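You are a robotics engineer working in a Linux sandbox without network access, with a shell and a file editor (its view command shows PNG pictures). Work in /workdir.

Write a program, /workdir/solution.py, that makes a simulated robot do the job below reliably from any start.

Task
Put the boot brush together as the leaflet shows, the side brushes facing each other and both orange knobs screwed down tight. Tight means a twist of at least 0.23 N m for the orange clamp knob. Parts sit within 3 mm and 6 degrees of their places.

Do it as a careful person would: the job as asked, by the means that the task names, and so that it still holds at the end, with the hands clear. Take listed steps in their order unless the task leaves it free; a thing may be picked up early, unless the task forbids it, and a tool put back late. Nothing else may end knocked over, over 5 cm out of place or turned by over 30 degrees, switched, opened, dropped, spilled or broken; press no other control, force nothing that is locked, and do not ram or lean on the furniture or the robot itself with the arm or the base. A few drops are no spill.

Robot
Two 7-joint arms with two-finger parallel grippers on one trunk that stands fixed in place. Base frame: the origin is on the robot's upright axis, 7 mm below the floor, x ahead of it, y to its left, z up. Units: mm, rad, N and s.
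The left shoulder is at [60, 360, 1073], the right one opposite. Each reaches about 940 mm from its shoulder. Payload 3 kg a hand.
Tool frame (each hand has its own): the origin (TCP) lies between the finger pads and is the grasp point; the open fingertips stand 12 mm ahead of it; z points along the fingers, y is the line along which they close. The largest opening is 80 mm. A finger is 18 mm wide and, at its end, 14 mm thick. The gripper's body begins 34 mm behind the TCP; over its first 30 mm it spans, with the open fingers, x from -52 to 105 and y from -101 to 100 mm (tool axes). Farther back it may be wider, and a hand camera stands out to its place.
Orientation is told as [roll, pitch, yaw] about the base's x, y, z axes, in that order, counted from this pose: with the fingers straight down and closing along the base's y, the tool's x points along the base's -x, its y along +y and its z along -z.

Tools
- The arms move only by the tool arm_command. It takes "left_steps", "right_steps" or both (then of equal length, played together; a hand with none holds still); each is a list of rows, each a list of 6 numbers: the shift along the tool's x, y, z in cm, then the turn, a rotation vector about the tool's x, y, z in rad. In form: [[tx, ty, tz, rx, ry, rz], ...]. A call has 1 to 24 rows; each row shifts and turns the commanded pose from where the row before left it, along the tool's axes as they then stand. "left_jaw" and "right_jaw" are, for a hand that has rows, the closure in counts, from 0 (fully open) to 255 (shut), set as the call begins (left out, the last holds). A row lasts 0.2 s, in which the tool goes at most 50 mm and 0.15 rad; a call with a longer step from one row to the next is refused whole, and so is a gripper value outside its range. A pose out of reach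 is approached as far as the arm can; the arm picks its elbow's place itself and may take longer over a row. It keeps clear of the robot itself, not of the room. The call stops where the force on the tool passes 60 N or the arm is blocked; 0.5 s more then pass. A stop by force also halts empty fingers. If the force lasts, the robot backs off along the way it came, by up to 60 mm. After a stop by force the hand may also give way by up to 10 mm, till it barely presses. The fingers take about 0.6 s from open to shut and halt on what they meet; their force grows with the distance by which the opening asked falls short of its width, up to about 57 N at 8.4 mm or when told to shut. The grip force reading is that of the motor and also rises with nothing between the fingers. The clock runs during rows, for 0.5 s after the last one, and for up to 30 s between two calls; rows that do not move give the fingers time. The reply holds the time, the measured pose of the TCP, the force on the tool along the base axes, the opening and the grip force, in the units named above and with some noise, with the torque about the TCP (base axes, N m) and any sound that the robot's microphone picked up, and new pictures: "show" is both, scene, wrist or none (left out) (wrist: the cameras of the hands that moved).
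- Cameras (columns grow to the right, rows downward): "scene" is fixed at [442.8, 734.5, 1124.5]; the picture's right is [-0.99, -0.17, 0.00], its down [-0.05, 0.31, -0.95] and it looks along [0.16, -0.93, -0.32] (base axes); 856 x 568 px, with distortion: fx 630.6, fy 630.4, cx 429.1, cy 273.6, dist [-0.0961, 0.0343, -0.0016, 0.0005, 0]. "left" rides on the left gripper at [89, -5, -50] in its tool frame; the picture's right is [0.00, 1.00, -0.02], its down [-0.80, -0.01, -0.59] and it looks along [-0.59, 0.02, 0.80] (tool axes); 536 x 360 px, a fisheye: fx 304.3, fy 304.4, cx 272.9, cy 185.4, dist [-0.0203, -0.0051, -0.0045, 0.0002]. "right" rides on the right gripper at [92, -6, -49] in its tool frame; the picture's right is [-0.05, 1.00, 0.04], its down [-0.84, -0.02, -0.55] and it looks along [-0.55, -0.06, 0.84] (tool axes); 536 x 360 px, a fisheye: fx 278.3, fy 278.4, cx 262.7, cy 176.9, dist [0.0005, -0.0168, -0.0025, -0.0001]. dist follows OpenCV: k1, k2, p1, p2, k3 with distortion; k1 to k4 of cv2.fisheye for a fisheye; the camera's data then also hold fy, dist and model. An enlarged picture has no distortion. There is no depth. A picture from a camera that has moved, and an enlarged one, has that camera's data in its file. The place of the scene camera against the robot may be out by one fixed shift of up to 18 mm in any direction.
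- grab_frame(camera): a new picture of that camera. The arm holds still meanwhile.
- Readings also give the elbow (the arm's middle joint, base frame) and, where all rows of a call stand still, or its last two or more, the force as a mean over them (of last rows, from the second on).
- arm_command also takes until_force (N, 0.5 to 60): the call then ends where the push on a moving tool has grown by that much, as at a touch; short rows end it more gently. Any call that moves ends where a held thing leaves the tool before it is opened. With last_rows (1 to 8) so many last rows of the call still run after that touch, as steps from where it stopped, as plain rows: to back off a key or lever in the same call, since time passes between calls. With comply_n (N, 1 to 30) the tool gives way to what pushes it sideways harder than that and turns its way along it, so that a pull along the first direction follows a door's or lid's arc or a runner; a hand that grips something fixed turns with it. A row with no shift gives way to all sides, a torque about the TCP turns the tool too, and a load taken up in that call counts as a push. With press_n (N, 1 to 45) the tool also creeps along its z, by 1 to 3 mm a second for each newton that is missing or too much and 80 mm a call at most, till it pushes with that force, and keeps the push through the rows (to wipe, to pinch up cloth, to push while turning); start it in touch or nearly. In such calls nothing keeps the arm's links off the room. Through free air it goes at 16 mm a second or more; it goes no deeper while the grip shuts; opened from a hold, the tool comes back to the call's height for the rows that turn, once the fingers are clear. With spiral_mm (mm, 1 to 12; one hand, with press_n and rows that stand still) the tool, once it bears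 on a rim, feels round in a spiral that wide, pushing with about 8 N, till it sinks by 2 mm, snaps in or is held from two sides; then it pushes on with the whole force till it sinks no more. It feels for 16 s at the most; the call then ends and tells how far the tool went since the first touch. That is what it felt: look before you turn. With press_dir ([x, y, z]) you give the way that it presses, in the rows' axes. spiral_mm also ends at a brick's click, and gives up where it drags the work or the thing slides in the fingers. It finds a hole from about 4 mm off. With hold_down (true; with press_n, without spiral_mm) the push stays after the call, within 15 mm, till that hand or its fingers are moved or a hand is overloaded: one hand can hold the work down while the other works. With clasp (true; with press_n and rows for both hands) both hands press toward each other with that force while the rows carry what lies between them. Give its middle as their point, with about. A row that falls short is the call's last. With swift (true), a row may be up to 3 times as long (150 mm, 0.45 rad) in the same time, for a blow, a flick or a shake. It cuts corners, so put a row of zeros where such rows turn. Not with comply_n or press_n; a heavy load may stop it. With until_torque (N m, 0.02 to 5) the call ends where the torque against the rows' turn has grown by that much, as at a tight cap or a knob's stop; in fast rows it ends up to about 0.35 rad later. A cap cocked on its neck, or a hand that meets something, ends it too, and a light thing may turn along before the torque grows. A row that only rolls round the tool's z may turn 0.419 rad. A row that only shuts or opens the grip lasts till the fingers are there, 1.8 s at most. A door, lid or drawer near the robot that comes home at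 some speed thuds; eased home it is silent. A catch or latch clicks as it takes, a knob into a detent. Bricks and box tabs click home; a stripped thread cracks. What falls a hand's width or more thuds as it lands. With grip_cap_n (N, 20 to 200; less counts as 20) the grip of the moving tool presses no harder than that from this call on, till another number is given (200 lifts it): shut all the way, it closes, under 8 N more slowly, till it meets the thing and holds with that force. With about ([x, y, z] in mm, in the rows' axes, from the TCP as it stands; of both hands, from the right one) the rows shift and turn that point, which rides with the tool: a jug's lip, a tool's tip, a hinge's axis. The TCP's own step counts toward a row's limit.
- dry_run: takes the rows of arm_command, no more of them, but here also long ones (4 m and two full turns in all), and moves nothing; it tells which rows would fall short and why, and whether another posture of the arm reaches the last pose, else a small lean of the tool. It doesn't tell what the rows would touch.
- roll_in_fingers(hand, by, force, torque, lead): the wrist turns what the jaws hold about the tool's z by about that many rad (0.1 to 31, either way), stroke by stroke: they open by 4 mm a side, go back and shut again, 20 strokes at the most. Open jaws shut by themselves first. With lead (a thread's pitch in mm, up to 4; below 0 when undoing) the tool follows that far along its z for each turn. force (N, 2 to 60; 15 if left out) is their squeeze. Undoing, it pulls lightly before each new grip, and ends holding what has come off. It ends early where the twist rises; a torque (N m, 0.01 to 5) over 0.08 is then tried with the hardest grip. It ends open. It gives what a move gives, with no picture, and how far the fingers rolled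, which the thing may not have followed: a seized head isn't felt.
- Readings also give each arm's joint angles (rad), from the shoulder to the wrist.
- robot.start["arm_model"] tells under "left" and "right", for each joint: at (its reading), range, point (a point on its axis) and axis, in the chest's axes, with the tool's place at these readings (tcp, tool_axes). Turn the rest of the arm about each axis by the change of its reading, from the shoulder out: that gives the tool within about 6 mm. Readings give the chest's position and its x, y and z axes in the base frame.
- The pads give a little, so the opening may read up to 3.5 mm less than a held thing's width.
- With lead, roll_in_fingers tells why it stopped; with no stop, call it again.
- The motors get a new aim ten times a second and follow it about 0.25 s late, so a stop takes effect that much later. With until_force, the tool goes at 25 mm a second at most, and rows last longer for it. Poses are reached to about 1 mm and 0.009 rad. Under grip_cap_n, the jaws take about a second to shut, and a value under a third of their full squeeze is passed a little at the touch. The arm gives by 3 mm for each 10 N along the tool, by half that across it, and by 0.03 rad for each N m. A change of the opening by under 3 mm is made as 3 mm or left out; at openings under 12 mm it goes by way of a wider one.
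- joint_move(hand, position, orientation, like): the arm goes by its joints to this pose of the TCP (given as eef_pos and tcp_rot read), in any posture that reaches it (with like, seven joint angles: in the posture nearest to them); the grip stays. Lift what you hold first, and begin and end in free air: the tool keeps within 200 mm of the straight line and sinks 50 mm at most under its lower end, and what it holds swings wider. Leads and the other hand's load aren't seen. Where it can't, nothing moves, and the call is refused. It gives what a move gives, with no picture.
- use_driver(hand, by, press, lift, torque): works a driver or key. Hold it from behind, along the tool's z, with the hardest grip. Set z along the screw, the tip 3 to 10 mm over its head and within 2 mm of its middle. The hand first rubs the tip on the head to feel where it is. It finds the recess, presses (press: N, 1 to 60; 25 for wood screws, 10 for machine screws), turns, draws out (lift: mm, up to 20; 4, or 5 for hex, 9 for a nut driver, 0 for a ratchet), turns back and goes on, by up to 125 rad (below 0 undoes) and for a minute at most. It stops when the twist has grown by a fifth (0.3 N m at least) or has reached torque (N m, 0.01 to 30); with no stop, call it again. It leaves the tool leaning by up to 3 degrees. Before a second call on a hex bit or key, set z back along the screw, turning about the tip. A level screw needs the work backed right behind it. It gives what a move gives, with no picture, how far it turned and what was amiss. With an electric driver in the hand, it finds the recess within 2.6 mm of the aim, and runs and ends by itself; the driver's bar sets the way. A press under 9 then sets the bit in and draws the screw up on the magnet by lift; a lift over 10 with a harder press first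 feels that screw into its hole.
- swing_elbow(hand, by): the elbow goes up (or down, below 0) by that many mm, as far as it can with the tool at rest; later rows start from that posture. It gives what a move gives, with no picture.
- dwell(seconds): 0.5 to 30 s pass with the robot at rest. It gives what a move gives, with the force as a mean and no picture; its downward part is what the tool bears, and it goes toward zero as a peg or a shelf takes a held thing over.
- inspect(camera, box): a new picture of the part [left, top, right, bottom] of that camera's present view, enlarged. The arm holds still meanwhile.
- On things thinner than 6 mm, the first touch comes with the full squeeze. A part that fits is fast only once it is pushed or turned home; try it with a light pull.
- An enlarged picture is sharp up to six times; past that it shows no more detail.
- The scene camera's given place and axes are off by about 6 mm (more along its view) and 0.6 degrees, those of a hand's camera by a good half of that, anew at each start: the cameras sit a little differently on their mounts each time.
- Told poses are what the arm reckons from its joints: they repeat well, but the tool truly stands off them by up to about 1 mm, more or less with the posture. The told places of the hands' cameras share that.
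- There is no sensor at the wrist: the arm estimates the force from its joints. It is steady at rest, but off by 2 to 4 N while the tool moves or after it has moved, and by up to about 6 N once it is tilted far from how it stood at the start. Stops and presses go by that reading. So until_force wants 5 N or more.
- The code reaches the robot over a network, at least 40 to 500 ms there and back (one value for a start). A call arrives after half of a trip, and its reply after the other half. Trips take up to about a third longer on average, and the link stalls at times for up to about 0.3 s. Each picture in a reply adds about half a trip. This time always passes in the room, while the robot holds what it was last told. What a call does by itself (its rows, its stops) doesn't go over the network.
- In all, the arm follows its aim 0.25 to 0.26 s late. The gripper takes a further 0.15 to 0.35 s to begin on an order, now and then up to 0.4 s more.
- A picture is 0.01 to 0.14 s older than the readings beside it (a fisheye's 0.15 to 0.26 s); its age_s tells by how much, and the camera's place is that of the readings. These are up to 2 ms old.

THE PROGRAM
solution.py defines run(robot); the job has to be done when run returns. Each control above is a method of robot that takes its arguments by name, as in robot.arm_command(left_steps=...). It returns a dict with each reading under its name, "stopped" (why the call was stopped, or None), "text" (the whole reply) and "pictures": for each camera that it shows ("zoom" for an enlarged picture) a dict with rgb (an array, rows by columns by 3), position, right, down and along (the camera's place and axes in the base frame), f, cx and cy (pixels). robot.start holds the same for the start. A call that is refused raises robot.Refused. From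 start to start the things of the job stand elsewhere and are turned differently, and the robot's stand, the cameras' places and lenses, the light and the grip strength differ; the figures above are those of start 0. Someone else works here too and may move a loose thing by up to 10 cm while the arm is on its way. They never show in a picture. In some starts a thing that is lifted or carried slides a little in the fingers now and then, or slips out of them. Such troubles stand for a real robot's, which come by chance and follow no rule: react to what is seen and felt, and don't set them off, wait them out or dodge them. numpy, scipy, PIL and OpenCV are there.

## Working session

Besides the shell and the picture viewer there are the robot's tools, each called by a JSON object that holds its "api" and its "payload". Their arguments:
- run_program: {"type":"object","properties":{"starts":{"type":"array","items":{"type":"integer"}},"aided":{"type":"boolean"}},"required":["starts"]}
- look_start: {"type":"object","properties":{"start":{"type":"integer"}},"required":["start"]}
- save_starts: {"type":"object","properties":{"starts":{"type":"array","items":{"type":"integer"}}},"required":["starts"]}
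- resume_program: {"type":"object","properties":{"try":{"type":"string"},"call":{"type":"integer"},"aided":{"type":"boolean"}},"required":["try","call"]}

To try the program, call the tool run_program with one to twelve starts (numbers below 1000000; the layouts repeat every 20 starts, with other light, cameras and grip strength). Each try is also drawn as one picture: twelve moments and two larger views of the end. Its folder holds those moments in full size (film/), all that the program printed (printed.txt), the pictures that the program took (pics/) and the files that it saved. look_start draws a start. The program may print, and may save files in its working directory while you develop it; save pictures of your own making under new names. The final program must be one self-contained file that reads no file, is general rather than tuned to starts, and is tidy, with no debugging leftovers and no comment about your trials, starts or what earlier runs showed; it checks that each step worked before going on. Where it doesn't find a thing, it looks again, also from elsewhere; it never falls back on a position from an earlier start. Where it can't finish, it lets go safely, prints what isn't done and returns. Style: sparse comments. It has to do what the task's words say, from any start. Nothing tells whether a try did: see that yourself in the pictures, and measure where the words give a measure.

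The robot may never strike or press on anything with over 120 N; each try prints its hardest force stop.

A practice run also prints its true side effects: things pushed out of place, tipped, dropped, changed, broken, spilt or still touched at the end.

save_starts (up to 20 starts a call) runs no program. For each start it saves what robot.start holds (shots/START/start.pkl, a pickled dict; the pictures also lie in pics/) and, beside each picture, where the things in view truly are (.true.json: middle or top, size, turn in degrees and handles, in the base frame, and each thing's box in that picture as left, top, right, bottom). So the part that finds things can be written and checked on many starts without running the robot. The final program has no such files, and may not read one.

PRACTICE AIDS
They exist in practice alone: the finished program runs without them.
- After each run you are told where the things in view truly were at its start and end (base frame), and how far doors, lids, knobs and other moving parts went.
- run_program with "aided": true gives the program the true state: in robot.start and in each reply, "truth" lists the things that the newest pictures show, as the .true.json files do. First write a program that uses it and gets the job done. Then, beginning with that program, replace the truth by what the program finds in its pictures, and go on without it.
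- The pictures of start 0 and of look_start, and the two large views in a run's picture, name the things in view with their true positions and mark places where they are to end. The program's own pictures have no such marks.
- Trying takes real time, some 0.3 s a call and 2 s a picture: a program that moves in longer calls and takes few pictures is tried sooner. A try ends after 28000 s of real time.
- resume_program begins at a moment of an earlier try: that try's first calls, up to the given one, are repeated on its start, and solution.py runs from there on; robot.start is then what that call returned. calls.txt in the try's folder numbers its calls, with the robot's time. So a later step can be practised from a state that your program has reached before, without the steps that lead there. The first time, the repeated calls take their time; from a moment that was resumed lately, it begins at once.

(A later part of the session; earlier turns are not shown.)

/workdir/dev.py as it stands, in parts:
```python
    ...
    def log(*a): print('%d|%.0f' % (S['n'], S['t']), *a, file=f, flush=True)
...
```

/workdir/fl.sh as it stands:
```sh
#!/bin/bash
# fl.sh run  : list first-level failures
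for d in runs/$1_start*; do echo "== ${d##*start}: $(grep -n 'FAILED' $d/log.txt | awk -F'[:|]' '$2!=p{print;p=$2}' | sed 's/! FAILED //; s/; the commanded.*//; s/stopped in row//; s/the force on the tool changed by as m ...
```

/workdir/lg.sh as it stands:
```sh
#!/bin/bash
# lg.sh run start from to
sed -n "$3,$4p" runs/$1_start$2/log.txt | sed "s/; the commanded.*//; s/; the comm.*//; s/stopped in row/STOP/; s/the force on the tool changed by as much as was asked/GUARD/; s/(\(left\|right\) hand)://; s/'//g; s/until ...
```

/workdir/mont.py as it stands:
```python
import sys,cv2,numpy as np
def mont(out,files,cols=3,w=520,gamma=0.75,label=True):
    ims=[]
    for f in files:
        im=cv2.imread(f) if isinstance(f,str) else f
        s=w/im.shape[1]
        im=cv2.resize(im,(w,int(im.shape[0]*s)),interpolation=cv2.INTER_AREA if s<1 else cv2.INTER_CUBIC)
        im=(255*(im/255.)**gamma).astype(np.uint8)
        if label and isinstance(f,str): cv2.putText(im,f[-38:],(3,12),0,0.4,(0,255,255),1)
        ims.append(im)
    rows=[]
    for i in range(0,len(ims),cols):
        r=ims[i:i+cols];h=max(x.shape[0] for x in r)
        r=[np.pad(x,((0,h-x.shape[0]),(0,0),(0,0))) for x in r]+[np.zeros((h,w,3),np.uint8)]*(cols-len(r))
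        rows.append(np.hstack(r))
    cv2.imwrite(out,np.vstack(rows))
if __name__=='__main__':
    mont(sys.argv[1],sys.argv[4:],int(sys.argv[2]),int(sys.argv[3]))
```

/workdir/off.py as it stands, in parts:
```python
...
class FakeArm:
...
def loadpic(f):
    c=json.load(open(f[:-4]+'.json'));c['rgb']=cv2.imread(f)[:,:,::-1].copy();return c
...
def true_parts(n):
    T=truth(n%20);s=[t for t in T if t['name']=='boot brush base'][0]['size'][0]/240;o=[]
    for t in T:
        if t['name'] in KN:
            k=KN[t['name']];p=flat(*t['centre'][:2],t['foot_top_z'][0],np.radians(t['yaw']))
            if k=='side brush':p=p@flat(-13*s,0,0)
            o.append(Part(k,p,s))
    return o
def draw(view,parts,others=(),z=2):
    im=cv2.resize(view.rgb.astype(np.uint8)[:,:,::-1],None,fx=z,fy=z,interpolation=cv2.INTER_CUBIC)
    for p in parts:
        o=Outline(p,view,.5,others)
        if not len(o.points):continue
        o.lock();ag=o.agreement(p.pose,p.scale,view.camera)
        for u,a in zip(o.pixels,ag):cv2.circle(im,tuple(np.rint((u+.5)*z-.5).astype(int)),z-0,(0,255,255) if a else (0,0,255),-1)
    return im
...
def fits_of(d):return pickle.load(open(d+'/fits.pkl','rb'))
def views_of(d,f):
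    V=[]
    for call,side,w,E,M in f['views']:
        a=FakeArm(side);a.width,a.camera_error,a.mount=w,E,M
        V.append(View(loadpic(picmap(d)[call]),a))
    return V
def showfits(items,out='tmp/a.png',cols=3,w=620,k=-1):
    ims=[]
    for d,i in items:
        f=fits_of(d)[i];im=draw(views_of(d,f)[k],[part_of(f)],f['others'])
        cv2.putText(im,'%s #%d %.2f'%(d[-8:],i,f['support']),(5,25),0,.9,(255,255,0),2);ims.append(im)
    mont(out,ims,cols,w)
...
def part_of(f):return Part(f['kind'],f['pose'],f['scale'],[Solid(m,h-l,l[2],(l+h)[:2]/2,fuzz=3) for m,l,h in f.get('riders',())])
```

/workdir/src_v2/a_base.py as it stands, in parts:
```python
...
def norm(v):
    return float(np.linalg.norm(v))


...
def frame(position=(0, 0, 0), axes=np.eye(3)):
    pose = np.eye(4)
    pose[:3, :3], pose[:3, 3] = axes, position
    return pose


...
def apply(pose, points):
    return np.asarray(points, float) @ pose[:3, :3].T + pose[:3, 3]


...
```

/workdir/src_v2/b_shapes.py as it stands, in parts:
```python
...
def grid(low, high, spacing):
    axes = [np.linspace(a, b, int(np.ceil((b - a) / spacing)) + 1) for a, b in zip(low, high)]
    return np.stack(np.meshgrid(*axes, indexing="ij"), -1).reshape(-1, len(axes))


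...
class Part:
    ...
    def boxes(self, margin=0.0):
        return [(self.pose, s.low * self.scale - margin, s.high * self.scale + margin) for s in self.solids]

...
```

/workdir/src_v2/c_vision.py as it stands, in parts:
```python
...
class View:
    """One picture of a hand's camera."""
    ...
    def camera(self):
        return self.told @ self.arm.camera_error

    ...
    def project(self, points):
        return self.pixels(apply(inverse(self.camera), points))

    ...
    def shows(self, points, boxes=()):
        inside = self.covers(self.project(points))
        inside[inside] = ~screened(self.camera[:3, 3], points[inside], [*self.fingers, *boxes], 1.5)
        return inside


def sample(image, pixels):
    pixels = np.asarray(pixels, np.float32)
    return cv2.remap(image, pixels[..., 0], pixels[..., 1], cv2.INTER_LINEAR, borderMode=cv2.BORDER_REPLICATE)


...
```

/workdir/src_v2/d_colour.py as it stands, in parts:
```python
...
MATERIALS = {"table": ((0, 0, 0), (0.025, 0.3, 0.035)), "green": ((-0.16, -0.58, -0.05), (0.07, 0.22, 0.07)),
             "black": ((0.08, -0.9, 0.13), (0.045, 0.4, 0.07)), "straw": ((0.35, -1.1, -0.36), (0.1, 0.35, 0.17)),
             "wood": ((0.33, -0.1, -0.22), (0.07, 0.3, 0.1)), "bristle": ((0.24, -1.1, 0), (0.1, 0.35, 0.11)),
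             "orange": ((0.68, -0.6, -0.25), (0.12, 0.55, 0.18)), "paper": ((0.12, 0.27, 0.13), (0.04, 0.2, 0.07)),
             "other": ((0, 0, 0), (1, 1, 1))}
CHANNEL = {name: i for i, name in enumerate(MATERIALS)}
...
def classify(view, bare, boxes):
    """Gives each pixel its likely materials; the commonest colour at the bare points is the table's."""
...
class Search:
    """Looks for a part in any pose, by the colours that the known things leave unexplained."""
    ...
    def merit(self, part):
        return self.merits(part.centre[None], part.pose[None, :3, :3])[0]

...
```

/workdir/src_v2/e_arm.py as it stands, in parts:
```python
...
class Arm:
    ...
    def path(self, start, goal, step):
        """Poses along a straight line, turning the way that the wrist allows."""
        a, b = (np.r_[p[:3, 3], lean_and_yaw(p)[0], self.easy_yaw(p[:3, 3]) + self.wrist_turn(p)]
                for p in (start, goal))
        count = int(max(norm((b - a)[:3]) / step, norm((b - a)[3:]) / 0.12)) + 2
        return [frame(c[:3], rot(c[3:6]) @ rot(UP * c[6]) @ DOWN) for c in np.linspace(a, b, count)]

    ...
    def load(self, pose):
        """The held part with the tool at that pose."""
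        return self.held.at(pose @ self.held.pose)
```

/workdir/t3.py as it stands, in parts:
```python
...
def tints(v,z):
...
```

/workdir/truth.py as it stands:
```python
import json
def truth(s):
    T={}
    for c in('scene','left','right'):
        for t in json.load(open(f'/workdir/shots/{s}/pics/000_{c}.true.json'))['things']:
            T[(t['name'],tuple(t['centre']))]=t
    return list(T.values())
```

```bash
cd /workdir && ./fl.sh 041; grep -n "sits\|examine knob\|approach knob sup\|discover knob" runs/041_start313/log.txt | cut -c1-170 | head -30; cat t26.py; cat sf.py
```

```text
== 311: 95:45|96 approach the tread brush is not where it was;
== 312: 369:192|369 line_up the base is not where it was;
== 313: 472:270|605 check_seat the knob does not sit right;647:399|887 approach no knob in sight;719:447|982 check_seat the knob does not sit right;793:496|1080 check_seat the knob does not sit right;874:550|1185 check_seat the knob does not sit right;907:574|1238 approach no knob in sight;
84:41|85   fit#55 discover knob sup 0.94 n 221 d [-0.4 -0.6  0.   0.   0.  10. ] [ 447.6 -180.6  746.7] y10.0 t0.0 ERR [-0.4 -0.6 -0.9] -5.0 tilt 0
85:41|85   fit#56 discover knob sup 0.97 n 367 d [  0.9   1.3   0.    0.    0.  -10.9] [632.9 241.3 746.7] y-10.9 t0.0 ERR [ 0.9 -0.7 -0.9] -2.9 tilt 0
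130:66|144   fit#64 sits tread brush sup 1.00 n 12 d [ 0.3  0.3 -0.1  0.   0.  -0. ] [665.1  27.  758.4] y55.4 t0.0 ERR [ 0.1 -1.  -1. ] 0.4 tilt 0
131:66|144   fit#65 sits tread brush sup 0.94 n 16 d [ 0.3  0.3  0.5  0.   0.  -0. ] [665.1  27.  759.1] y55.4 t0.0 ERR [ 0.1 -1.  -0.3] 0.4 tilt 0
174:89|197   fit#73 sits tread brush sup 1.00 n 16 d [ 0.3 -0.1  0.1  0.   0.   0.2] [718.3  -9.9 758.7] y55.8 t0.0 ERR [ 0.3  0.1 -0.7] 0.8 tilt 0
175:89|197   fit#74 sits tread brush sup 1.00 n 12 d [ 0.3 -0.1 -0.1  0.   0.   0.2] [718.3  -9.9 758.4] y55.8 t0.0 ERR [ 0.3  0.1 -1. ] 0.8 tilt 0
217:111|245   fit#82 sits riser sup 0.91 n 74 d [-0.1  0.3  0.1  0.   0.   0.2] [638.5 -67.8 758.6] y55.8 t0.0 ERR [-0.5 -0.8 -0.3] 0.8 tilt 0
218:111|245   fit#83 sits riser sup 0.91 n 74 d [-0.2  0.3  0.1  0.   0.   0.2] [638.5 -67.8 758.6] y55.8 t0.0 ERR [-0.5 -0.8 -0.3] 0.8 tilt 0
261:134|298   fit#91 sits riser sup 0.86 n 91 d [-0.5  0.1 -0.7  0.   0.  -1.6] [743.5  85.2 757.8] y53.9 t0.0 ERR [-0.5 -0.8 -1.1] -0.1 tilt 0
262:134|298   fit#92 sits riser sup 0.86 n 90 d [-0.5  0.1 -0.6  0.   0.  -1.6] [743.5  85.2 757.9] y53.9 t0.0 ERR [-0.5 -0.8 -1. ] -0.1 tilt 0
306:158|352   fit#100 sits side brush sup 0.98 n 112 d [ 0.2  0.2 -0.1  0.   0.   0.4] [639.3 -68.  800.7] y55.9 t0.0 ERR [ 0.4 -0.4 -0.7] -0.1 tilt 0
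307:158|352   fit#101 sits side brush sup 0.98 n 112 d [ 0.2  0.2 -0.1  0.   0.   0.4] [639.2 -68.  800.6] y55.9 t0.0 ERR [ 0.4 -0.4 -0.7] -0.1 tilt 0
355:186|417   fit#109 sits side brush sup 0.95 n 155 d [-0.2  0.7  0.1  0.   0.   1. ] [743.9  85.4 800.8] y-123.6 t0.0 ERR [-0.2 -1.2 -0.5] 0.4 tilt 0
356:186|417   fit#110 sits side brush sup 0.95 n 155 d [-0.2  0.7  0.1  0.   0.   1. ] [743.9  85.4 800.8] y-123.6 t0.0 ERR [-0.2 -1.2 -0.5] 0.4 tilt 0
364:190|427   fit#111 approach knob sup 1.00 n 62 d [-0.4 -0.1  0.   0.   0.   3.6] [632.5 241.2 746.7] y-7.4 t0.0 ERR [ 0.5 -0.8 -0.9] 0.6 tilt 0
470:270|605   fit#118 sits knob sup 0.99 n 113 d [-0.   0.9  0.2  0.   0.  -9.2] [747.   85.6 832.3] y45.4 t0.0 ERR [ 0.  -0.4 -0.4] 0.4 tilt 0
471:270|605   fit#119 sits knob sup 0.99 n 113 d [-0.   0.9  0.2  0.   0.  -9.2] [747.   85.6 832.3] y45.4 t0.0 ERR [ 0.  -0.4 -0.4] 0.4 tilt 0
497:289|636 > examine knob[746.8  85.5 832.7] y135.6 t1.8
501:295|660   fit#128 examine knob sup 0.98 n 186 d [-0.2  0.3 -0.1  0.9 -1.9  0.5] [746.9  85.9 832.6] y136.1 t0.5 ERR [-0.2 -0.1 -0.1] 1.1 tilt 0
502:295|660   fit#129 examine knob sup 0.94 n 186 d [-0.2 -0.2 -2.5 25.9 -3.  -1.2] [746.8  85.8 832.6] y-45.3 t0.6 ERR [-0.2 -0.1 -0. ] -0.3 tilt 0
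514:301|680   fit#130 approach knob sup 1.00 n 62 d [ 0.7 -0.6  0.   0.   0.   1.9] [ 448.4 -180.8  746.7] y13.8 t0.0 ERR [ 0.4 -0.8 -0.9] -1.2 tilt 0
643:399|887   fit#137 sits knob sup 0.99 n 124 d [ 0.1  0.1  0.2  0.   0.  -4.2] [639.7 -66.8 832.3] y50.6 t0.0 ERR [ 0.7 -0.8 -0.4] 1.6 tilt 0
644:399|887   fit#138 sits knob sup 0.99 n 124 d [ 0.1  0.1  0.2  0.   0.  -4.1] [639.7 -66.8 832.3] y50.6 t0.0 ERR [ 0.7 -0.8 -0.4] 1.6 tilt 0
668:416|915 > examine knob[746.8  85.3 832.7] y-179.4 t1.2
672:422|938   fit#146 examine knob sup 0.97 n 186 d [-0.2  0.  -0.5 -0.6 -1.6  0.3] [746.9  85.3 832.3] y-179.2 t0.8 ERR [-0.2 -0.6 -0.4] 0.8 tilt 0
673:422|938   fit#147 examine knob sup 0.98 n 186 d [ 1.8 -0.8 -3.  24.2 -3.6 -8.8] [746.9  85.3 832.3] y136.4 t0.9 ERR [-0.2 -0.6 -0.4] 1.4 tilt 0
684:426|946   fit#149 approach knob sup 1.00 n 62 d [ 0.7  0.4  0.   0.  -0.  -0.9] [747.4  85.8 832.3] y180.0 t0.0 ERR [ 0.4 -0.2 -0.4] -0.0 tilt 0
717:447|982   fit#152 sits knob sup 0.94 n 119 d [ -0.4   0.4  -0.1   0.    0.  -13.4] [748.3  85.7 832. ] y40.7 t0.0 ERR [ 0.3 -0.3 -0.7] 0.7 tilt 0
718:447|982   fit#153 sits knob sup 0.94 n 119 d [ -0.4   0.4  -0.1   0.    0.  -13.3] [748.3  85.7 832. ] y40.8 t0.0 ERR [ 0.3 -0.3 -0.7] 0.8 tilt 0
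742:465|1011 > examine knob[748.4  85.9 832.9] y-135.7 t1.0
from off import *
import sys
d='runs/%s_start%s'%tuple(sys.argv[1:3]);f=fits_of(d)[int(sys.argv[3])];p=part_of(f);ims=[];R=int(sys.argv[4]) if len(sys.argv)>4 else 70
for v in views_of(d,f):
    im=cv2.copyMakeBorder(draw(v,[p],f['others'],3),600,600,600,600,0);x,y=np.rint(v.project(p.centre[None])[0]*3+600).astype(int)
    ims.append(im[y-3*R:y+3*R,x-3*R:x+3*R])
mont('tmp/a.png',ims,4 if len(ims)>3 else 3,380)
from off import *
import sys
# sf.py run start:idx ...
showfits([('runs/%s_start%s'%(sys.argv[1],a.split(':')[0]),int(a.split(':')[1])) for a in sys.argv[2:]])
```

```bash
cd /workdir && python3 - <<'EOF'
from off import *
d='runs/041_start313';F=fits_of(d)
ims=[]
for i in (119,138):
    f=F[i];p=part_of(f);V=views_of(d,f);b=part_of(F[i-2]);table=b.pose[2,3]
    for v in V:
        classify(v,grid((400,-300,table),(760,300,table),15),b.boxes())
        im=draw(v,[p],f['others'],2);ims.append(im)
        m=v.materials;ims.append(cv2.resize(np.uint8(255*np.dstack([m[...,CHANNEL['table']],m[...,CHANNEL['wood']],m[...,CHANNEL['orange']]])),None,fx=2,fy=2))
        logs = np.log(cv2.GaussianBlur(v.rgb, (0, 0), 1.3) + 6);x,y=np.rint(v.project(apply(p.pose,[[10,0,16]]))[0]).astype(int);print(v.rgb[y,x],np.round(m[y,x],2))
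    print(Search(p,V,[b],table).merit(p))
mont('tmp/a.png',ims,4,400)
EOF
```

```text
[91. 42.  7.] [0.   0.   0.   0.   0.   0.   0.12 0.   0.88]
[116.  56.  13.] [0.   0.   0.   0.   0.   0.   0.63 0.   0.37]
-0.05507054413246861
[115.  66.  35.] [0.   0.   0.   0.01 0.   0.   0.97 0.   0.01]
[168.  84.  33.] [0.   0.   0.   0.   0.   0.   0.98 0.   0.01]
0.1996392890979834
```

View /workdir/tmp/a.png

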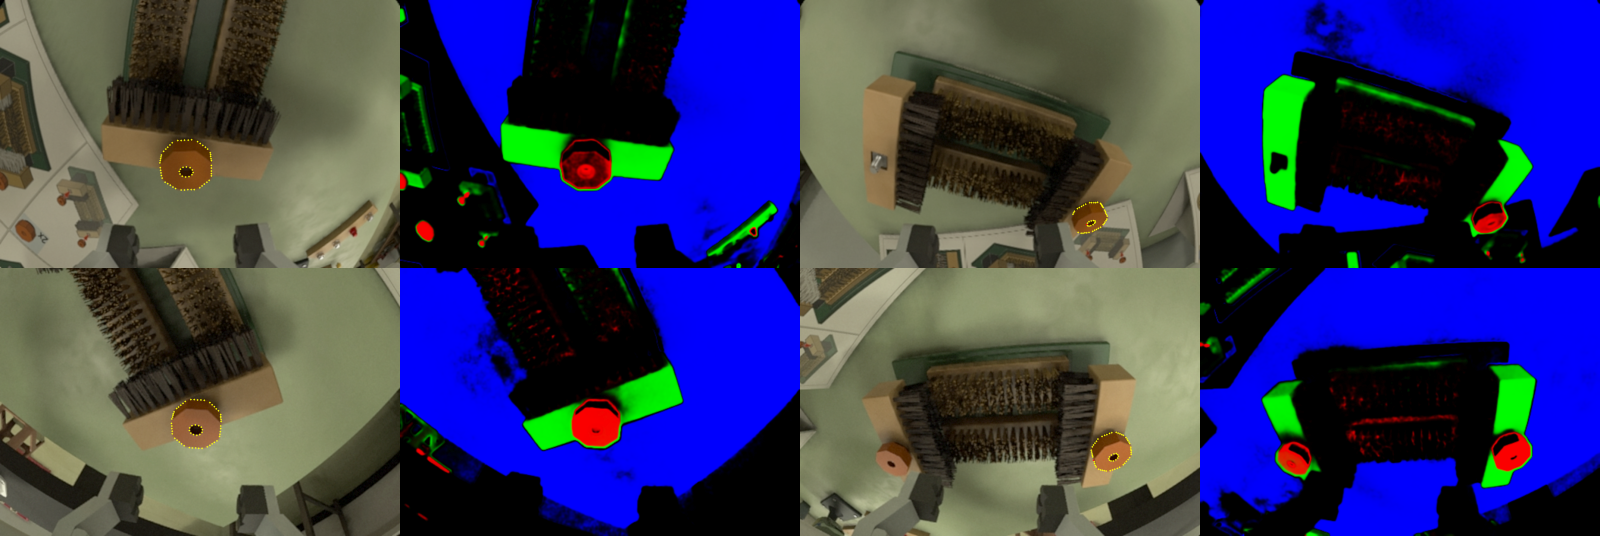

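{"api": "save_starts", "payload": {"starts": [5000,5001,5002,5003,5004,5005,5006,5007,5008,5009,5010,5011,5012,5013,5014,5015,5016,5017,5018,5019]}}

```text
shots/5000: start.pkl, pics/000_scene.true.json, pics/000_right.true.json, pics/000_left.true.json
shots/5001: start.pkl, pics/000_scene.true.json, pics/000_right.true.json, pics/000_left.true.json
shots/5002: start.pkl, pics/000_scene.true.json, pics/000_right.true.json, pics/000_left.true.json
shots/5003: start.pkl, pics/000_scene.true.json, pics/000_right.true.json, pics/000_left.true.json
shots/5004: start.pkl, pics/000_scene.true.json, pics/000_right.true.json, pics/000_left.true.json
shots/5005: start.pkl, pics/000_scene.true.json, pics/000_right.true.json, pics/000_left.true.json
shots/5006: start.pkl, pics/000_scene.true.json, pics/000_right.true.json, pics/000_left.true.json
shots/5007: start.pkl, pics/000_scene.true.json, pics/000_right.true.json, pics/000_left.true.json
shots/5008: start.pkl, pics/000_scene.true.json, pics/000_right.true.json, pics/000_left.true.json
shots/5009: start.pkl, pics/000_scene.true.json, pics/000_right.true.json, pics/000_left.true.json
shots/5010: start.pkl, pics/000_scene.true.json, pics/000_right.true.json, pics/000_left.true.json
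shots/5011: start.pkl, pics/000_scene.true.json, pics/000_right.true.json, pics/000_left.true.json
shots/5012: start.pkl, pics/000_scene.true.json, pics/000_right.true.json, pics/000_left.true.json
shots/5013: start.pkl, pics/000_scene.true.json, pics/000_right.true.json, pics/000_left.true.json
shots/5014: start.pkl, pics/000_scene.true.json, pics/000_right.true.json, pics/000_left.true.json
shots/5015: start.pkl, pics/000_scene.true.json, pics/000_right.true.json, pics/000_left.true.json
shots/5016: start.pkl, pics/000_scene.true.json, pics/000_right.true.json, pics/000_left.true.json
shots/5017: start.pkl, pics/000_scene.true.json, pics/000_right.true.json, pics/000_left.true.json
shots/5018: start.pkl, pics/000_scene.true.json, pics/000_right.true.json, pics/000_left.true.json
shots/5019: start.pkl, pics/000_scene.true.json, pics/000_right.true.json, pics/000_left.true.json
```

```bash
cd /workdir && ./lg.sh 041 312 345 372 210; cat src/c_vision.py
```

```text
179|341 cmd l 1 {left_jaw: 27} [489.1 419.2 1069.4] [0.002 0.398 0.003] F [0.1 -0.8 -0.6] Tz 0.02 w 71.2 
180|345 cmd l 15 [490.2 307.2 901.8] [-0.002 0.002 1.545] F [0.6 0.2 -0.9] Tz 0.12 w 71.2 
181|349 cmd l 3 {force: 12} [490.2 307.3 822.0] [-0.002 0.002 1.545] F [-0.3 1.1 0.3] Tz 0.24 w 71.2 
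182|349 fit#106 approach side brush sup 0.91 n 70 d [0.5 -1.4 0 0 0 -0.1] [504.2 335.7 742. ] y178.1 t0.0 ERR [0. -0.9 -0.1] 0.1
182|349 > next_move 
182|349 < next_move left cost 0.6 open 71 at [491. 306. 761.] lean [0. 0 0.] -> seat [638.4 178.6 793.3] y-68.0 t0.0
182|349 > take 
183|350 cmd l 1 {left_jaw: 27} [490.3 307.3 822.1] [-0.002 0.002 1.545] F [-0.5 1.1 0.3] Tz 0.25 w 71.2 
184|351 cmd l 2 {force: 12} [491.2 306.7 821.1] [0.0 0.002 1.536] F [0.8 0.6 0.6] Tz 0.19 w 71.2 
185|354 cmd l 3 {force: 10} [490.7 306.8 760.5] [-0.002 0.002 1.536] F [-0.3 -0.6 0.0] Tz 0.2 w 71.2 
186|356 cmd l 1 {left_jaw: 255} [490.5 306.8 760.5] [0.0 0.002 1.536] F [-0.3 -0.6 -0.2] Tz 0.14 w 52.0 
187|357 cmd l 1 {left_jaw: 98} [490.5 306.7 760.5] [-0.002 0.002 1.536] F [-1.4 -0.6 1.1] Tz 0.11 w 52.0 
187|357 > fit 
187|357 > line_up left side brush side brush[638.4 178.6 793.3] y-68.0 t0.0
188|359 cmd l 8 [490.3 305.7 882.0] [-0.002 0.003 1.536] F [-1.9 -0.1 -0.6] Tz -0.04 w 52.0 
189|365 cmd l 24 [610.8 220.9 881.0] [0.007 0.0 -1.319] F [0.7 0.3 1.0] Tz 0.13 w 52.0 
190|368 cmd l 13 [670.4 178.1 881.3] [0.0 0.002 -2.75] F [-0.7 1.7 -1.5] Tz 0.09 w 52.0 
191|369 cmd l 2 {force: 12} [670.4 178.0 870.1] [0.0 0.003 -2.758] F [0.2 0.1 1.3] Tz 0.15 w 52.0 
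192|369 fit#107 check_hold side brush sup 0.86 n 49 d [1.1 1.2 -0.9 0 0 0 ] [640.2 178.6 852.4] y-68.0 t0.3 ERR [1.7 0.3 1.3] -0.0
192|369 fit#108 check_hold side brush sup 0.88 n 43 d [-0.9 0.5 -0.6 0 -3.2 0 ] [637.3 178.2 852.1] y-68.0 t2.9 ERR [-0.4 0.2 1. ] -0.0
192|369 fit#109 track_base base sup 0.48 n 54 d [1.5 0.2 0 0 0 -0.2] [673.2 96.6 742. ] y111.8 t0.0 ERR [1.2 -0.4 1.6] -0.2
192|369 fit#110 track_base base sup 0.48 n 54 d [1.5 0.2 0 0 0 -0.2] [673.2 96.6 742. ] y111.8 t0.0 ERR [1.2 -0.4 1.6] -0.2
192|369 fit#111 track_base base sup 0.48 n 54 d [1.5 0.2 0 0 0 -0.2] [673.2 96.6 742. ] y111.8 t0.0 ERR [1.2 -0.4 1.6] -0.2
192|369 fit#112 track_base base sup 0.54 n 54 d [2.7 1.3 0 0 0 -1. ] [674.4 97.7 742. ] y111.0 t0.0 ERR [2.4 0.7 1.6] -1.0
192|369 ! FAILED line_up the base is not where it was
192|369 ! FAILED fit the base is not where it was
192|369 ! FAILED step the base is not where it was
192|369 > let_go
# ---------------------------------------------------------------- measuring by edges

# The mix of red, green and blue that falls from a material to its surroundings.
EDGE_CONTRAST = {"green": (-0.5, -0.3, -0.2), "black": (0.2, -1.35, 1.05), "hole": (0.4, 0.4, 0.2),
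                 "wood": (1.0, -0.6, -0.4), "orange": (0.8, -0.9, 0.0)}


class View:
    """One picture of a hand's camera."""

    def __init__(self, picture, arm):
        self.lens, self.arm, self.width = picture, arm, arm.width
        self.rgb = np.asarray(picture["rgb"], np.float32)
        self.smooth = cv2.GaussianBlur(self.rgb, (0, 0), 0.6)
        u, _, v = np.linalg.svd(np.array([picture[k] for k in ("right", "down", "along")]).T)
        self.told = frame(picture["position"], u @ v)
        self.materials = None

    @property
    def camera(self):
        return self.told @ self.arm.camera_error

    @property
    def tool(self):
        return self.told @ inverse(self.arm.mount)

    @property
    def fingers(self):
        return hand_boxes(self.tool, self.width)[:7]

    def bend(self, angle):
        return angle * np.polyval([*self.lens["dist"][::-1], 1], angle ** 2)

    def pixels(self, points):
        """Fisheye projection of points in the camera's frame."""
        lens = self.lens
        radius = np.hypot(points[..., 0], points[..., 1]) + 1e-9
        gain = self.bend(np.minimum(np.arctan2(radius, points[..., 2]), 1.4)) / radius
        return points[..., :2] * gain[..., None] * [lens["f"], lens["fy"]] + [lens["cx"], lens["cy"]]

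    def project(self, points):
        return self.pixels(apply(inverse(self.camera), points))

    def rays(self):
        """The direction in which each pixel looks."""
        lens, angles = self.lens, np.linspace(0, 1.4, 100)
        rows, columns = np.indices(self.rgb.shape[:2])
        offset = np.dstack([(columns - lens["cx"]) / lens["f"], (rows - lens["cy"]) / lens["fy"]])
        angle = np.interp(np.linalg.norm(offset, axis=2, keepdims=True), self.bend(angles), angles)
        return np.dstack([unit(offset) * np.sin(angle), np.cos(angle)]) @ self.camera[:3, :3].T

    def covers(self, pixels):
        size = np.array(self.rgb.shape[1::-1])
        inside = ((pixels > 3) & (pixels < size - 4)).all(-1)
        return inside & (np.linalg.norm(pixels - size / 2, axis=-1) < self.lens["f"])

    def shows(self, points, boxes=()):
        inside = self.covers(self.project(points))
        inside[inside] = ~screened(self.camera[:3, 3], points[inside], [*self.fingers, *boxes], 1.5)
        return inside


def sample(image, pixels):
    pixels = np.asarray(pixels, np.float32)
    return cv2.remap(image, pixels[..., 0], pixels[..., 1], cv2.INTER_LINEAR, borderMode=cv2.BORDER_REPLICATE)


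class Outline:
    """A part's expected outline in a view, with the edge strength across it at each sample."""

    def __init__(self, part, view, reach, others):
        self.view = view
        eye = apply(inverse(part.pose), view.camera[:3, 3]) / part.scale
        found = []
        for solid in SHAPES[part.kind]:
            if solid.material not in EDGE_CONTRAST:
                continue
            point, along, first, second = solid.edges.transpose(1, 0, 2)
            sight = unit(eye - point)
            outward = unit(np.cross(along, sight))
            outward *= np.sign((outward * (first if solid.hollow else first + second)).sum(1))[:, None]
            point = point + outward * solid.bevel
            own = [(np.eye(4), s.low - s.fuzz, s.high + s.fuzz) for s in part.solids[1:]]
            facing = (sight * second).sum(1)
            keep = facing > 0.2 if solid.hollow else facing * (sight * first).sum(1) < 0
            keep &= ~screened(eye, point, own, 0)
            alike = [(np.eye(4), s.low, s.high) for s in part.solids if s is not solid and s.material == solid.material]
            keep &= ~screened(eye, point - 40 * sight, alike, 0.3)
            contrast = np.tile(EDGE_CONTRAST[solid.material], (len(point), 1))
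            found.append(np.stack([point, along, outward, contrast], 1)[keep])
        found = np.concatenate(found)
        found = found[view.shows(apply(part.pose, found[:, 0] * part.scale), others)]
        self.points, along, outward, contrast = found.transpose(1, 0, 2)
        if not len(found):
            return
        self.pixels, ahead, outside = (view.project(apply(part.pose, self.points * part.scale + 0.1 * d))
                                       for d in (0, along, outward))
        tangent = unit(ahead - self.pixels)
        normal = tangent[:, ::-1] * [1, -1]
        gain = ((outside - self.pixels) * normal).sum(1) * 10
        self.normal = normal * np.sign(gain)[:, None]
        self.tolerance = np.maximum(1.2, 0.7 * np.abs(gain))
        span = np.ceil(reach * np.median(np.abs(gain))) + 3
        self.offsets = np.arange(-span, span + 0.1, 0.5)
        line = self.pixels[:, None] + self.offsets[:, None] * self.normal[:, None]
        colours = np.mean([sample(view.smooth, line + k * tangent[:, None]) for k in (-2, -1, 0, 1, 2)], axis=0)
        level = ndimage.uniform_filter1d(colours.mean(2), 17, axis=1) + 25
        slope = -2 * ndimage.gaussian_filter1d((colours * contrast[:, None]).sum(2), 1.2, axis=1, order=1)
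        self.strength = slope / level
        self.slope = slope

    def displacement(self, pose, scale, camera):
        pixels = self.view.pixels(apply(inverse(camera) @ pose, self.points * scale))
        return ((pixels - self.pixels) * self.normal).sum(1)

    def votes(self, displacements, blur):
        merit = np.tanh(np.maximum(self.strength, 0) / 0.06)
        merit = ndimage.gaussian_filter1d(merit * (self.slope >= ndimage.maximum_filter1d(self.slope, 5, axis=1)),
                                          2 * blur, axis=1, mode="constant")
        index = np.clip(np.rint((displacements - self.offsets[0]) * 2), 0, len(self.offsets) - 1).astype(int)
        return merit[np.arange(len(merit)), index].sum(-1)

    def lock(self):
        """Takes the strongest edge near each sample as its counterpart."""
        index = np.clip((self.slope * np.exp(-(self.offsets / 3) ** 2 / 2)).argmax(1), 2, len(self.offsets) - 3)
        rows = np.arange(len(index))
        index += np.argmax([self.slope[rows, index + k] for k in (-1, 0, 1)], axis=0) - 1
        a, b, c = (self.slope[rows, index + k] for k in (-1, 0, 1))
        self.seen = self.offsets[index] + np.clip(0.25 * (a - c) / np.minimum(a - 2 * b + c, -1e-9), -0.5, 0.5)
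        self.weight = np.clip((self.strength[rows, index] - 0.012) / 0.025, 0, 1) * (b >= np.maximum(a, c))

    def misfit(self, pose, scale, camera):
        return (self.displacement(pose, scale, camera) - self.seen) * self.weight

    def agreement(self, pose, scale, camera):
        return (np.abs(self.displacement(pose, scale, camera) - self.seen) < self.tolerance) & (self.weight > 0.3)


def robust(misfit):
    return np.sign(misfit) * np.sqrt(np.log1p((misfit / 0.5) ** 2))


class Fit:
    """Aligns a part with its edges in the views.

    spread gives how far it may shift along and turn about the given axes, and grow.
    """

    def __init__(self, part, views, spread, others=(), axes=np.eye(3)):
        self.part, self.views, self.others, self.axes = part, views, others, axes
        self.basis = np.diag([*spread, 0][:7])[np.nonzero(spread)]
        self.support, self.visible, self.outlines = 0.0, 0, []
        radius = norm(part.high - part.low) / 2
        reach = max(spread[:3]) + max(spread[3:]) * radius
        for share in (1.0, 0.3):
            if self.trace(reach * share):
                self.search(share)
        for _ in range(2):
            if not self.trace(0.5):
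                return
            self.polish()
        agree = np.concatenate([o.agreement(self.part.pose, self.part.scale, o.view.camera) for o in self.outlines])
        self.support, self.visible = agree.mean(), len(agree)

    def moved(self, x):
        pivot, step = frame(self.part.centre, self.axes), x @ self.basis
        return pivot @ nudge(step) @ inverse(pivot) @ self.part.pose, self.part.scale + step[6]

    def trace(self, reach):
        outlines = [Outline(self.part, view, reach, self.others) for view in self.views]
        self.outlines = [o for o in outlines if len(o.points) > 5]
        return self.outlines

    def search(self, share):
        size = len(self.basis)
        rates = [np.array([o.displacement(*self.moved(x * 0.01), o.view.camera) * 100 for x in np.eye(size)])
                 for o in self.outlines]
        random, best = np.random.default_rng(0), np.zeros((1, size))
        for width, blur in ((1.0, 2.0), (0.3, 1.2), (0.1, 0.8)):
            trials = np.repeat(best, 2400 // len(best), axis=0)
            trials = np.r_[best, trials + random.uniform(-1, 1, trials.shape) * width * share]
            votes = sum(o.votes(trials @ rate, blur) for o, rate in zip(self.outlines, rates))
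            best = trials[np.argsort(-votes * (1 - 0.03 * (trials ** 2).sum(1)))[:20]]
        self.part = self.part.at(*self.moved(best[0]))

    def polish(self):
        def residuals(x):
            pose, scale = self.moved(x)
            return np.concatenate([robust(o.misfit(pose, scale, o.view.camera)) for o in self.outlines] + [2 * x])

        for outline in self.outlines:
            outline.lock()
        best = least_squares(residuals, np.zeros(len(self.basis)), max_nfev=12).x
        self.part = self.part.at(*self.moved(best))


def refit(part, views, near, far, others=(), axes=np.eye(3)):
    """The fit close to the expected pose and averaged with it, unless one farther off is clearly better."""
    near, far = (Fit(part, views, spread, others, axes) for spread in (near, far))
    if far.support > near.support + 0.15 and far.visible > 0.7 * near.visible:
        return far
    change = step_of(inverse(part.pose) @ near.part.pose)
    doubt = min(0.8 / (len(views) + 0.8), 0.7 / (norm(change[:3]) + 1e-9))
    near.part = part.at(part.pose @ nudge(change * (1 - doubt)))
    return near


def best_fit(part, views, spread, others):
    return max((Fit(p, views, spread, others) for p in part.lookalikes()), key=lambda fit: fit.support)


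def calibrate(base, outlines, views, rim=None):
    """Solves for the base's place and scale together with the errors of the cameras' mounts."""
    arms = list(dict.fromkeys(view.arm for view in views))
    spread = np.r_[20, 20, 20, 0.1, 0.05, np.tile([3, 3, 4, 0.006, 0.006, 0.006], len(arms))]

    def adopt(x):
        x = x * spread
        for i, arm in enumerate(arms):
            arm.camera_error = nudge(x[5 + 6 * i:])
        return base.pose @ flat(*x[:4]), base.scale + x[4]

    def residuals(x, loss):
        pose, scale = adopt(x)
        touch = [] if rim is None else [10 * (pose[2, 3] + RIM * scale - rim)]
        return np.concatenate([loss(o.misfit(pose, scale, o.view.camera)) for o in outlines] + [x, touch])

    x = least_squares(residuals, np.zeros(len(spread)), args=(np.positive,), max_nfev=10).x
    for _ in range(3):
        x = least_squares(residuals, x, args=(robust,), max_nfev=15).x
        solved = Part("base", *adopt(x))
        outlines = [o for o in (Outline(solved, view, 0.5, ()) for view in views) if len(o.points) > 20]
        for outline in outlines:
            outline.lock()
    return solved
```

```bash
cd /workdir && python3 - <<'EOF'
from off import *
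showfits([('runs/041_start312',109),('runs/041_start312',107)],cols=2,w=800)
EOF
cat truth.py; ls shots/5000/pics; python3 -c "
import json;T=json.load(open('/workdir/shots/5000/pics/000_right.true.json'));print(str(T)[:700])"; ls -d runs/0[2-4]*_start* | wc -l
```

```text
import json
def truth(s):
    T={}
    for c in('scene','left','right'):
        for t in json.load(open(f'/workdir/shots/{s}/pics/000_{c}.true.json'))['things']:
            T[(t['name'],tuple(t['centre']))]=t
    return list(T.values())
000_left.json
000_left.png
000_left.true.json
000_right.json
000_right.png
000_right.true.json
000_scene.json
000_scene.png
000_scene.true.json
{'time_s': 0.0, 'things': [{'name': 'boot brush base', 'centre': [710.0, 14.0, 794.0], 'size': [228.0, 125.0, 94.0], 'yaw': -10.0, 'tilt': 0, 'foot_top_z': [747.0, 841.0], 'box': [446, 87, 550, 244]}, {'name': 'flat tread brush', 'centre': [418.0, -134.0, 766.0], 'size': [133.0, 42.0, 38.0], 'yaw': 88.0, 'tilt': 0, 'foot_top_z': [747.0, 785.0], 'box': [404, -62, 521, 11]}, {'name': 'black riser', 'centre': [612.0, -140.0, 768.0], 'size': [29.0, 42.0, 41.0], 'yaw': -179.0, 'tilt': 0, 'foot_top_z': [747.0, 788.0], 'box': [427, 93, 471, 127]}, {'name': 'dark side brush', 'centre': [492.0, 99.0, 762.0], 'size': [53.0, 114.0, 30.0], 'yaw': 97.0, 'tilt': 0, 'foot_top_z': [747.0, 778.0], 'box': [52
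79
```

View /workdir/tmp/a.png

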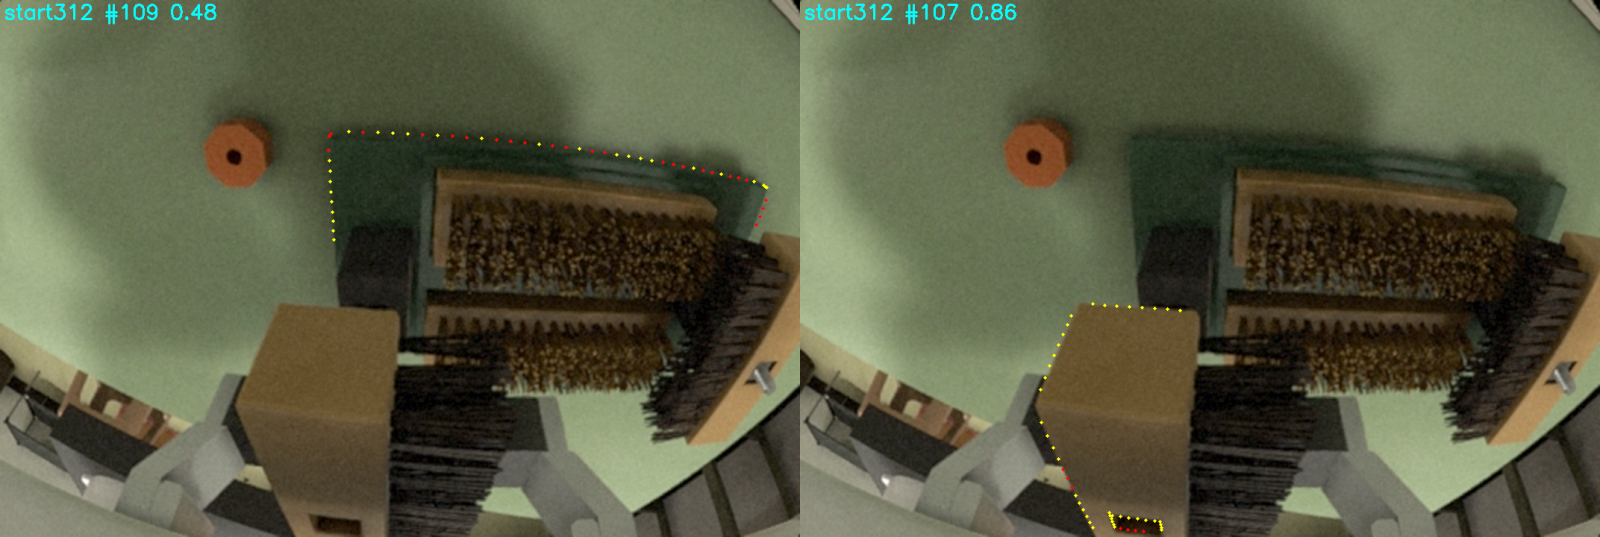

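{"api": "save_starts", "payload": {"starts": [5020,5021,5022,5023,5024,5025,5026,5027,5028,5029,5030,5031,5032,5033,5034,5035,5036,5037,5038,5039]}}

```text
shots/5020: start.pkl, pics/000_scene.true.json, pics/000_right.true.json, pics/000_left.true.json
shots/5021: start.pkl, pics/000_scene.true.json, pics/000_right.true.json, pics/000_left.true.json
shots/5022: start.pkl, pics/000_scene.true.json, pics/000_right.true.json, pics/000_left.true.json
shots/5023: start.pkl, pics/000_scene.true.json, pics/000_right.true.json, pics/000_left.true.json
shots/5024: start.pkl, pics/000_scene.true.json, pics/000_right.true.json, pics/000_left.true.json
shots/5025: start.pkl, pics/000_scene.true.json, pics/000_right.true.json, pics/000_left.true.json
shots/5026: start.pkl, pics/000_scene.true.json, pics/000_right.true.json, pics/000_left.true.json
shots/5027: start.pkl, pics/000_scene.true.json, pics/000_right.true.json, pics/000_left.true.json
shots/5028: start.pkl, pics/000_scene.true.json, pics/000_right.true.json, pics/000_left.true.json
shots/5029: start.pkl, pics/000_scene.true.json, pics/000_right.true.json, pics/000_left.true.json
shots/5030: start.pkl, pics/000_scene.true.json, pics/000_right.true.json, pics/000_left.true.json
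shots/5031: start.pkl, pics/000_scene.true.json, pics/000_right.true.json, pics/000_left.true.json
shots/5032: start.pkl, pics/000_scene.true.json, pics/000_right.true.json, pics/000_left.true.json
shots/5033: start.pkl, pics/000_scene.true.json, pics/000_right.true.json, pics/000_left.true.json
shots/5034: start.pkl, pics/000_scene.true.json, pics/000_right.true.json, pics/000_left.true.json
shots/5035: start.pkl, pics/000_scene.true.json, pics/000_right.true.json, pics/000_left.true.json
shots/5036: start.pkl, pics/000_scene.true.json, pics/000_right.true.json, pics/000_left.true.json
shots/5037: start.pkl, pics/000_scene.true.json, pics/000_right.true.json, pics/000_left.true.json
shots/5038: start.pkl, pics/000_scene.true.json, pics/000_right.true.json, pics/000_left.true.json
shots/5039: start.pkl, pics/000_scene.true.json, pics/000_right.true.json, pics/000_left.true.json
```

```bash
cd /workdir
cat > t33.py <<'EOF'
from off import *
import pickle
from multiprocessing import Pool
PT={'knob':{'orange':[(9*np.cos(a),9*np.sin(a),17) for a in np.arange(8)*.785]},'riser':{'black':[(x,y,43) for x in(-8,0,8) for y in(-14,14)]},
'tread brush':{'straw':[(x,y,38) for x in range(-50,51,10) for y in(-8,0,8)]},'side brush':{'wood':[(x,y,32) for x in(-5,5) for y in(-45,-30,30,45)],'bristle':[(x,y,30) for x in(25,31) for y in range(-40,41,10)]},
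'base':{'green':[(x,y,12) for x in(-100,-40,0,40,100) for y in(-35,35)]}}
def one(a):
    n,files=a;P=true_parts(n);table=P[0].pose[2,3];o=[]
    for f in files:
        arm=FakeArm(f[:-4].split('_')[-1]);arm.mount=frame((0,0,1000));v=View(loadpic(f),arm)
        logs=np.log(cv2.GaussianBlur(v.rgb,(0,0),1.3)+6);tints=logs-logs[...,1:2]*np.float32([1,0,1])
        bare=grid((400,-300,table),(760,300,table),15);bare=bare[v.shows(bare,[b for p in P for b in p.boxes(3)])]
        if len(bare)<60:continue
        seen=sample(tints,v.project(bare)[None])[0];al=np.exp(-(((seen[:,None]-seen)/MATERIALS['table'][1])**2).sum(2)/2);t0=np.average(seen,axis=0,weights=al[al.sum(1).argmax()])
        classify(v,bare,())
        for p in P:
            for m,pts in PT[p.kind].items():
                q=apply(p.pose,np.array(pts)*p.scale);px=v.project(q)
                if not v.shows(q,[b for r in P if r is not p for b in r.boxes(3)]).all() or px[:,1].max()>255 or norm(p.centre-v.camera[:3,3])>520:continue
                c,r=np.rint(px).astype(int).T
                o.append((m,n,arm.side[0],*(np.median(tints[r,c],0)-t0),*t0,np.median(v.materials[r,c,CHANNEL[m]]),*np.median(v.rgb[r,c],0)))
    return o
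J={int(d.split('/')[-1]):[d+'/pics/000_left.png',d+'/pics/000_right.png'] for d in glob.glob('shots/*')}
for d in sorted(glob.glob('runs/0[2-9]*_start*')):
    if os.path.exists(d+'/calls.txt'):
        F=sorted((f for f in glob.glob(d+'/pics/*t.png') if '/000_' not in f),key=lambda f:int(os.path.basename(f).split('_')[0]))
        if len(F)==sum('grab_frame' in l for l in open(d+'/calls.txt')):J[int(d.split('start')[1].split('_')[0])]=F[:10]
with Pool(2) as p:O=sum(p.map(one,J.items()),[])
pickle.dump(O,open('tmp/col.pkl','wb'));print(len(J),'starts')
for m in('orange','black','straw','wood','bristle','green'):
    G={}
    for o in O:
        if o[0]==m:G.setdefault(o[1:3],[]).append(o[3:])
    K=list(G);A=np.array([np.median(G[k],0) for k in K])
    print(m,len(A),MATERIALS[m]);print(np.round(np.percentile(A[:,[0,1,2,6]],[0,2,10,50,90,98,100],axis=0).T,2))
    print(' worst',[(K[i],np.round(A[i,[0,1,2,6]],2).tolist()) for i in np.argsort(A[:,6])[:4]])
EOF
OMP_NUM_THREADS=1 python3 t33.py
```

```text
102 starts
orange 166 ((0.68, -0.6, -0.25), (0.12, 0.55, 0.18))
[[ 0.42  0.52  0.61  0.71  0.8   0.83  0.91]
 [-0.7  -0.57 -0.48 -0.29 -0.14 -0.05  0.03]
 [-0.95 -0.76 -0.54 -0.31 -0.14 -0.08  0.07]
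 [ 0.01  0.26  0.85  0.98  0.99  0.99  0.99]]
 worst [((12, 'r'), [0.51, -0.31, -0.43, 0.01]), ((8, 'l'), [0.8, -0.25, -0.95, 0.05]), ((5032, 'r'), [0.42, -0.22, -0.21, 0.1]), ((3, 'r'), [0.79, -0.35, -0.87, 0.22])]
black 167 ((0.08, -0.9, 0.13), (0.045, 0.4, 0.07))
[[ 0.02  0.03  0.04  0.08  0.12  0.14  0.14]
 [-1.22 -1.1  -0.99 -0.81 -0.6  -0.49 -0.27]
 [ 0.04  0.06  0.1   0.16  0.22  0.26  0.28]
 [ 0.04  0.65  0.87  0.96  0.98  0.98  0.99]]
 worst [((5005, 'r'), [0.02, -0.27, 0.04, 0.04]), ((5020, 'l'), [0.03, -0.53, 0.08, 0.48]), ((5034, 'r'), [0.02, -0.64, 0.06, 0.49]), ((305, 'l'), [0.04, -0.57, 0.1, 0.64])]
straw 165 ((0.35, -1.1, -0.36), (0.1, 0.35, 0.17))
[[ 0.21  0.26  0.29  0.35  0.4   0.44  0.46]
 [-1.7  -1.53 -1.36 -1.15 -0.93 -0.83 -0.68]
 [-0.69 -0.58 -0.5  -0.36 -0.23 -0.15 -0.06]
 [ 0.04  0.41  0.75  0.97  0.99  0.99  0.99]]
 worst [((112, 'r'), [0.25, -0.68, -0.06, 0.04]), ((303, 'r'), [0.27, -0.85, -0.14, 0.27]), ((5, 'r'), [0.23, -0.82, -0.17, 0.32]), ((211, 'l'), [0.37, -1.43, -0.11, 0.41])]
wood 159 ((0.33, -0.1, -0.22), (0.07, 0.3, 0.1))
[[ 0.22  0.25  0.28  0.32  0.38  0.4   0.43]
 [-0.29 -0.22 -0.13  0.04  0.21  0.32  0.35]
 [-0.45 -0.36 -0.29 -0.21 -0.13 -0.07 -0.03]
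 [ 0.86  0.94  0.97  0.99  0.99  1.    1.  ]]
 worst [((112, 'r'), [0.25, 0.12, -0.03, 0.86]), ((15, 'r'), [0.43, -0.17, -0.27, 0.91]), ((5001, 'r'), [0.3, -0.09, -0.45, 0.92]), ((5038, 'l'), [0.28, -0.29, -0.35, 0.93])]
bristle 159 ((0.24, -1.1, 0), (0.1, 0.35, 0.11))
[[ 0.05  0.12  0.16  0.23  0.3   0.36  0.39]
 [-1.74 -1.63 -1.44 -1.16 -0.88 -0.62 -0.44]
 [-0.27 -0.18 -0.05  0.04  0.12  0.16  0.17]
 [ 0.04  0.18  0.6   0.92  0.97  0.98  0.98]]
 worst [((3, 'l'), [0.37, -1.25, -0.27, 0.04]), ((40, 'r'), [0.05, -0.44, 0.01, 0.04]), ((214, 'l'), [0.14, -0.67, 0.12, 0.11]), ((5001, 'l'), [0.24, -1.15, -0.26, 0.17])]
green 171 ((-0.16, -0.58, -0.05), (0.07, 0.22, 0.07))
[[-0.3  -0.27 -0.24 -0.19 -0.13 -0.1  -0.09]
 [-0.78 -0.74 -0.67 -0.49 -0.32 -0.24 -0.16]
 [-0.19 -0.16 -0.12 -0.06  0.01  0.06  0.08]
 [ 0.68  0.98  0.99  1.    1.    1.    1.  ]]
 worst [((302, 'l'), [-0.11, -0.16, 0.04, 0.68]), ((5025, 'r'), [-0.3, -0.49, -0.19, 0.94]), ((5003, 'l'), [-0.09, -0.36, 0.05, 0.94]), ((7, 'l'), [-0.09, -0.44, 0.08, 0.98])]
```

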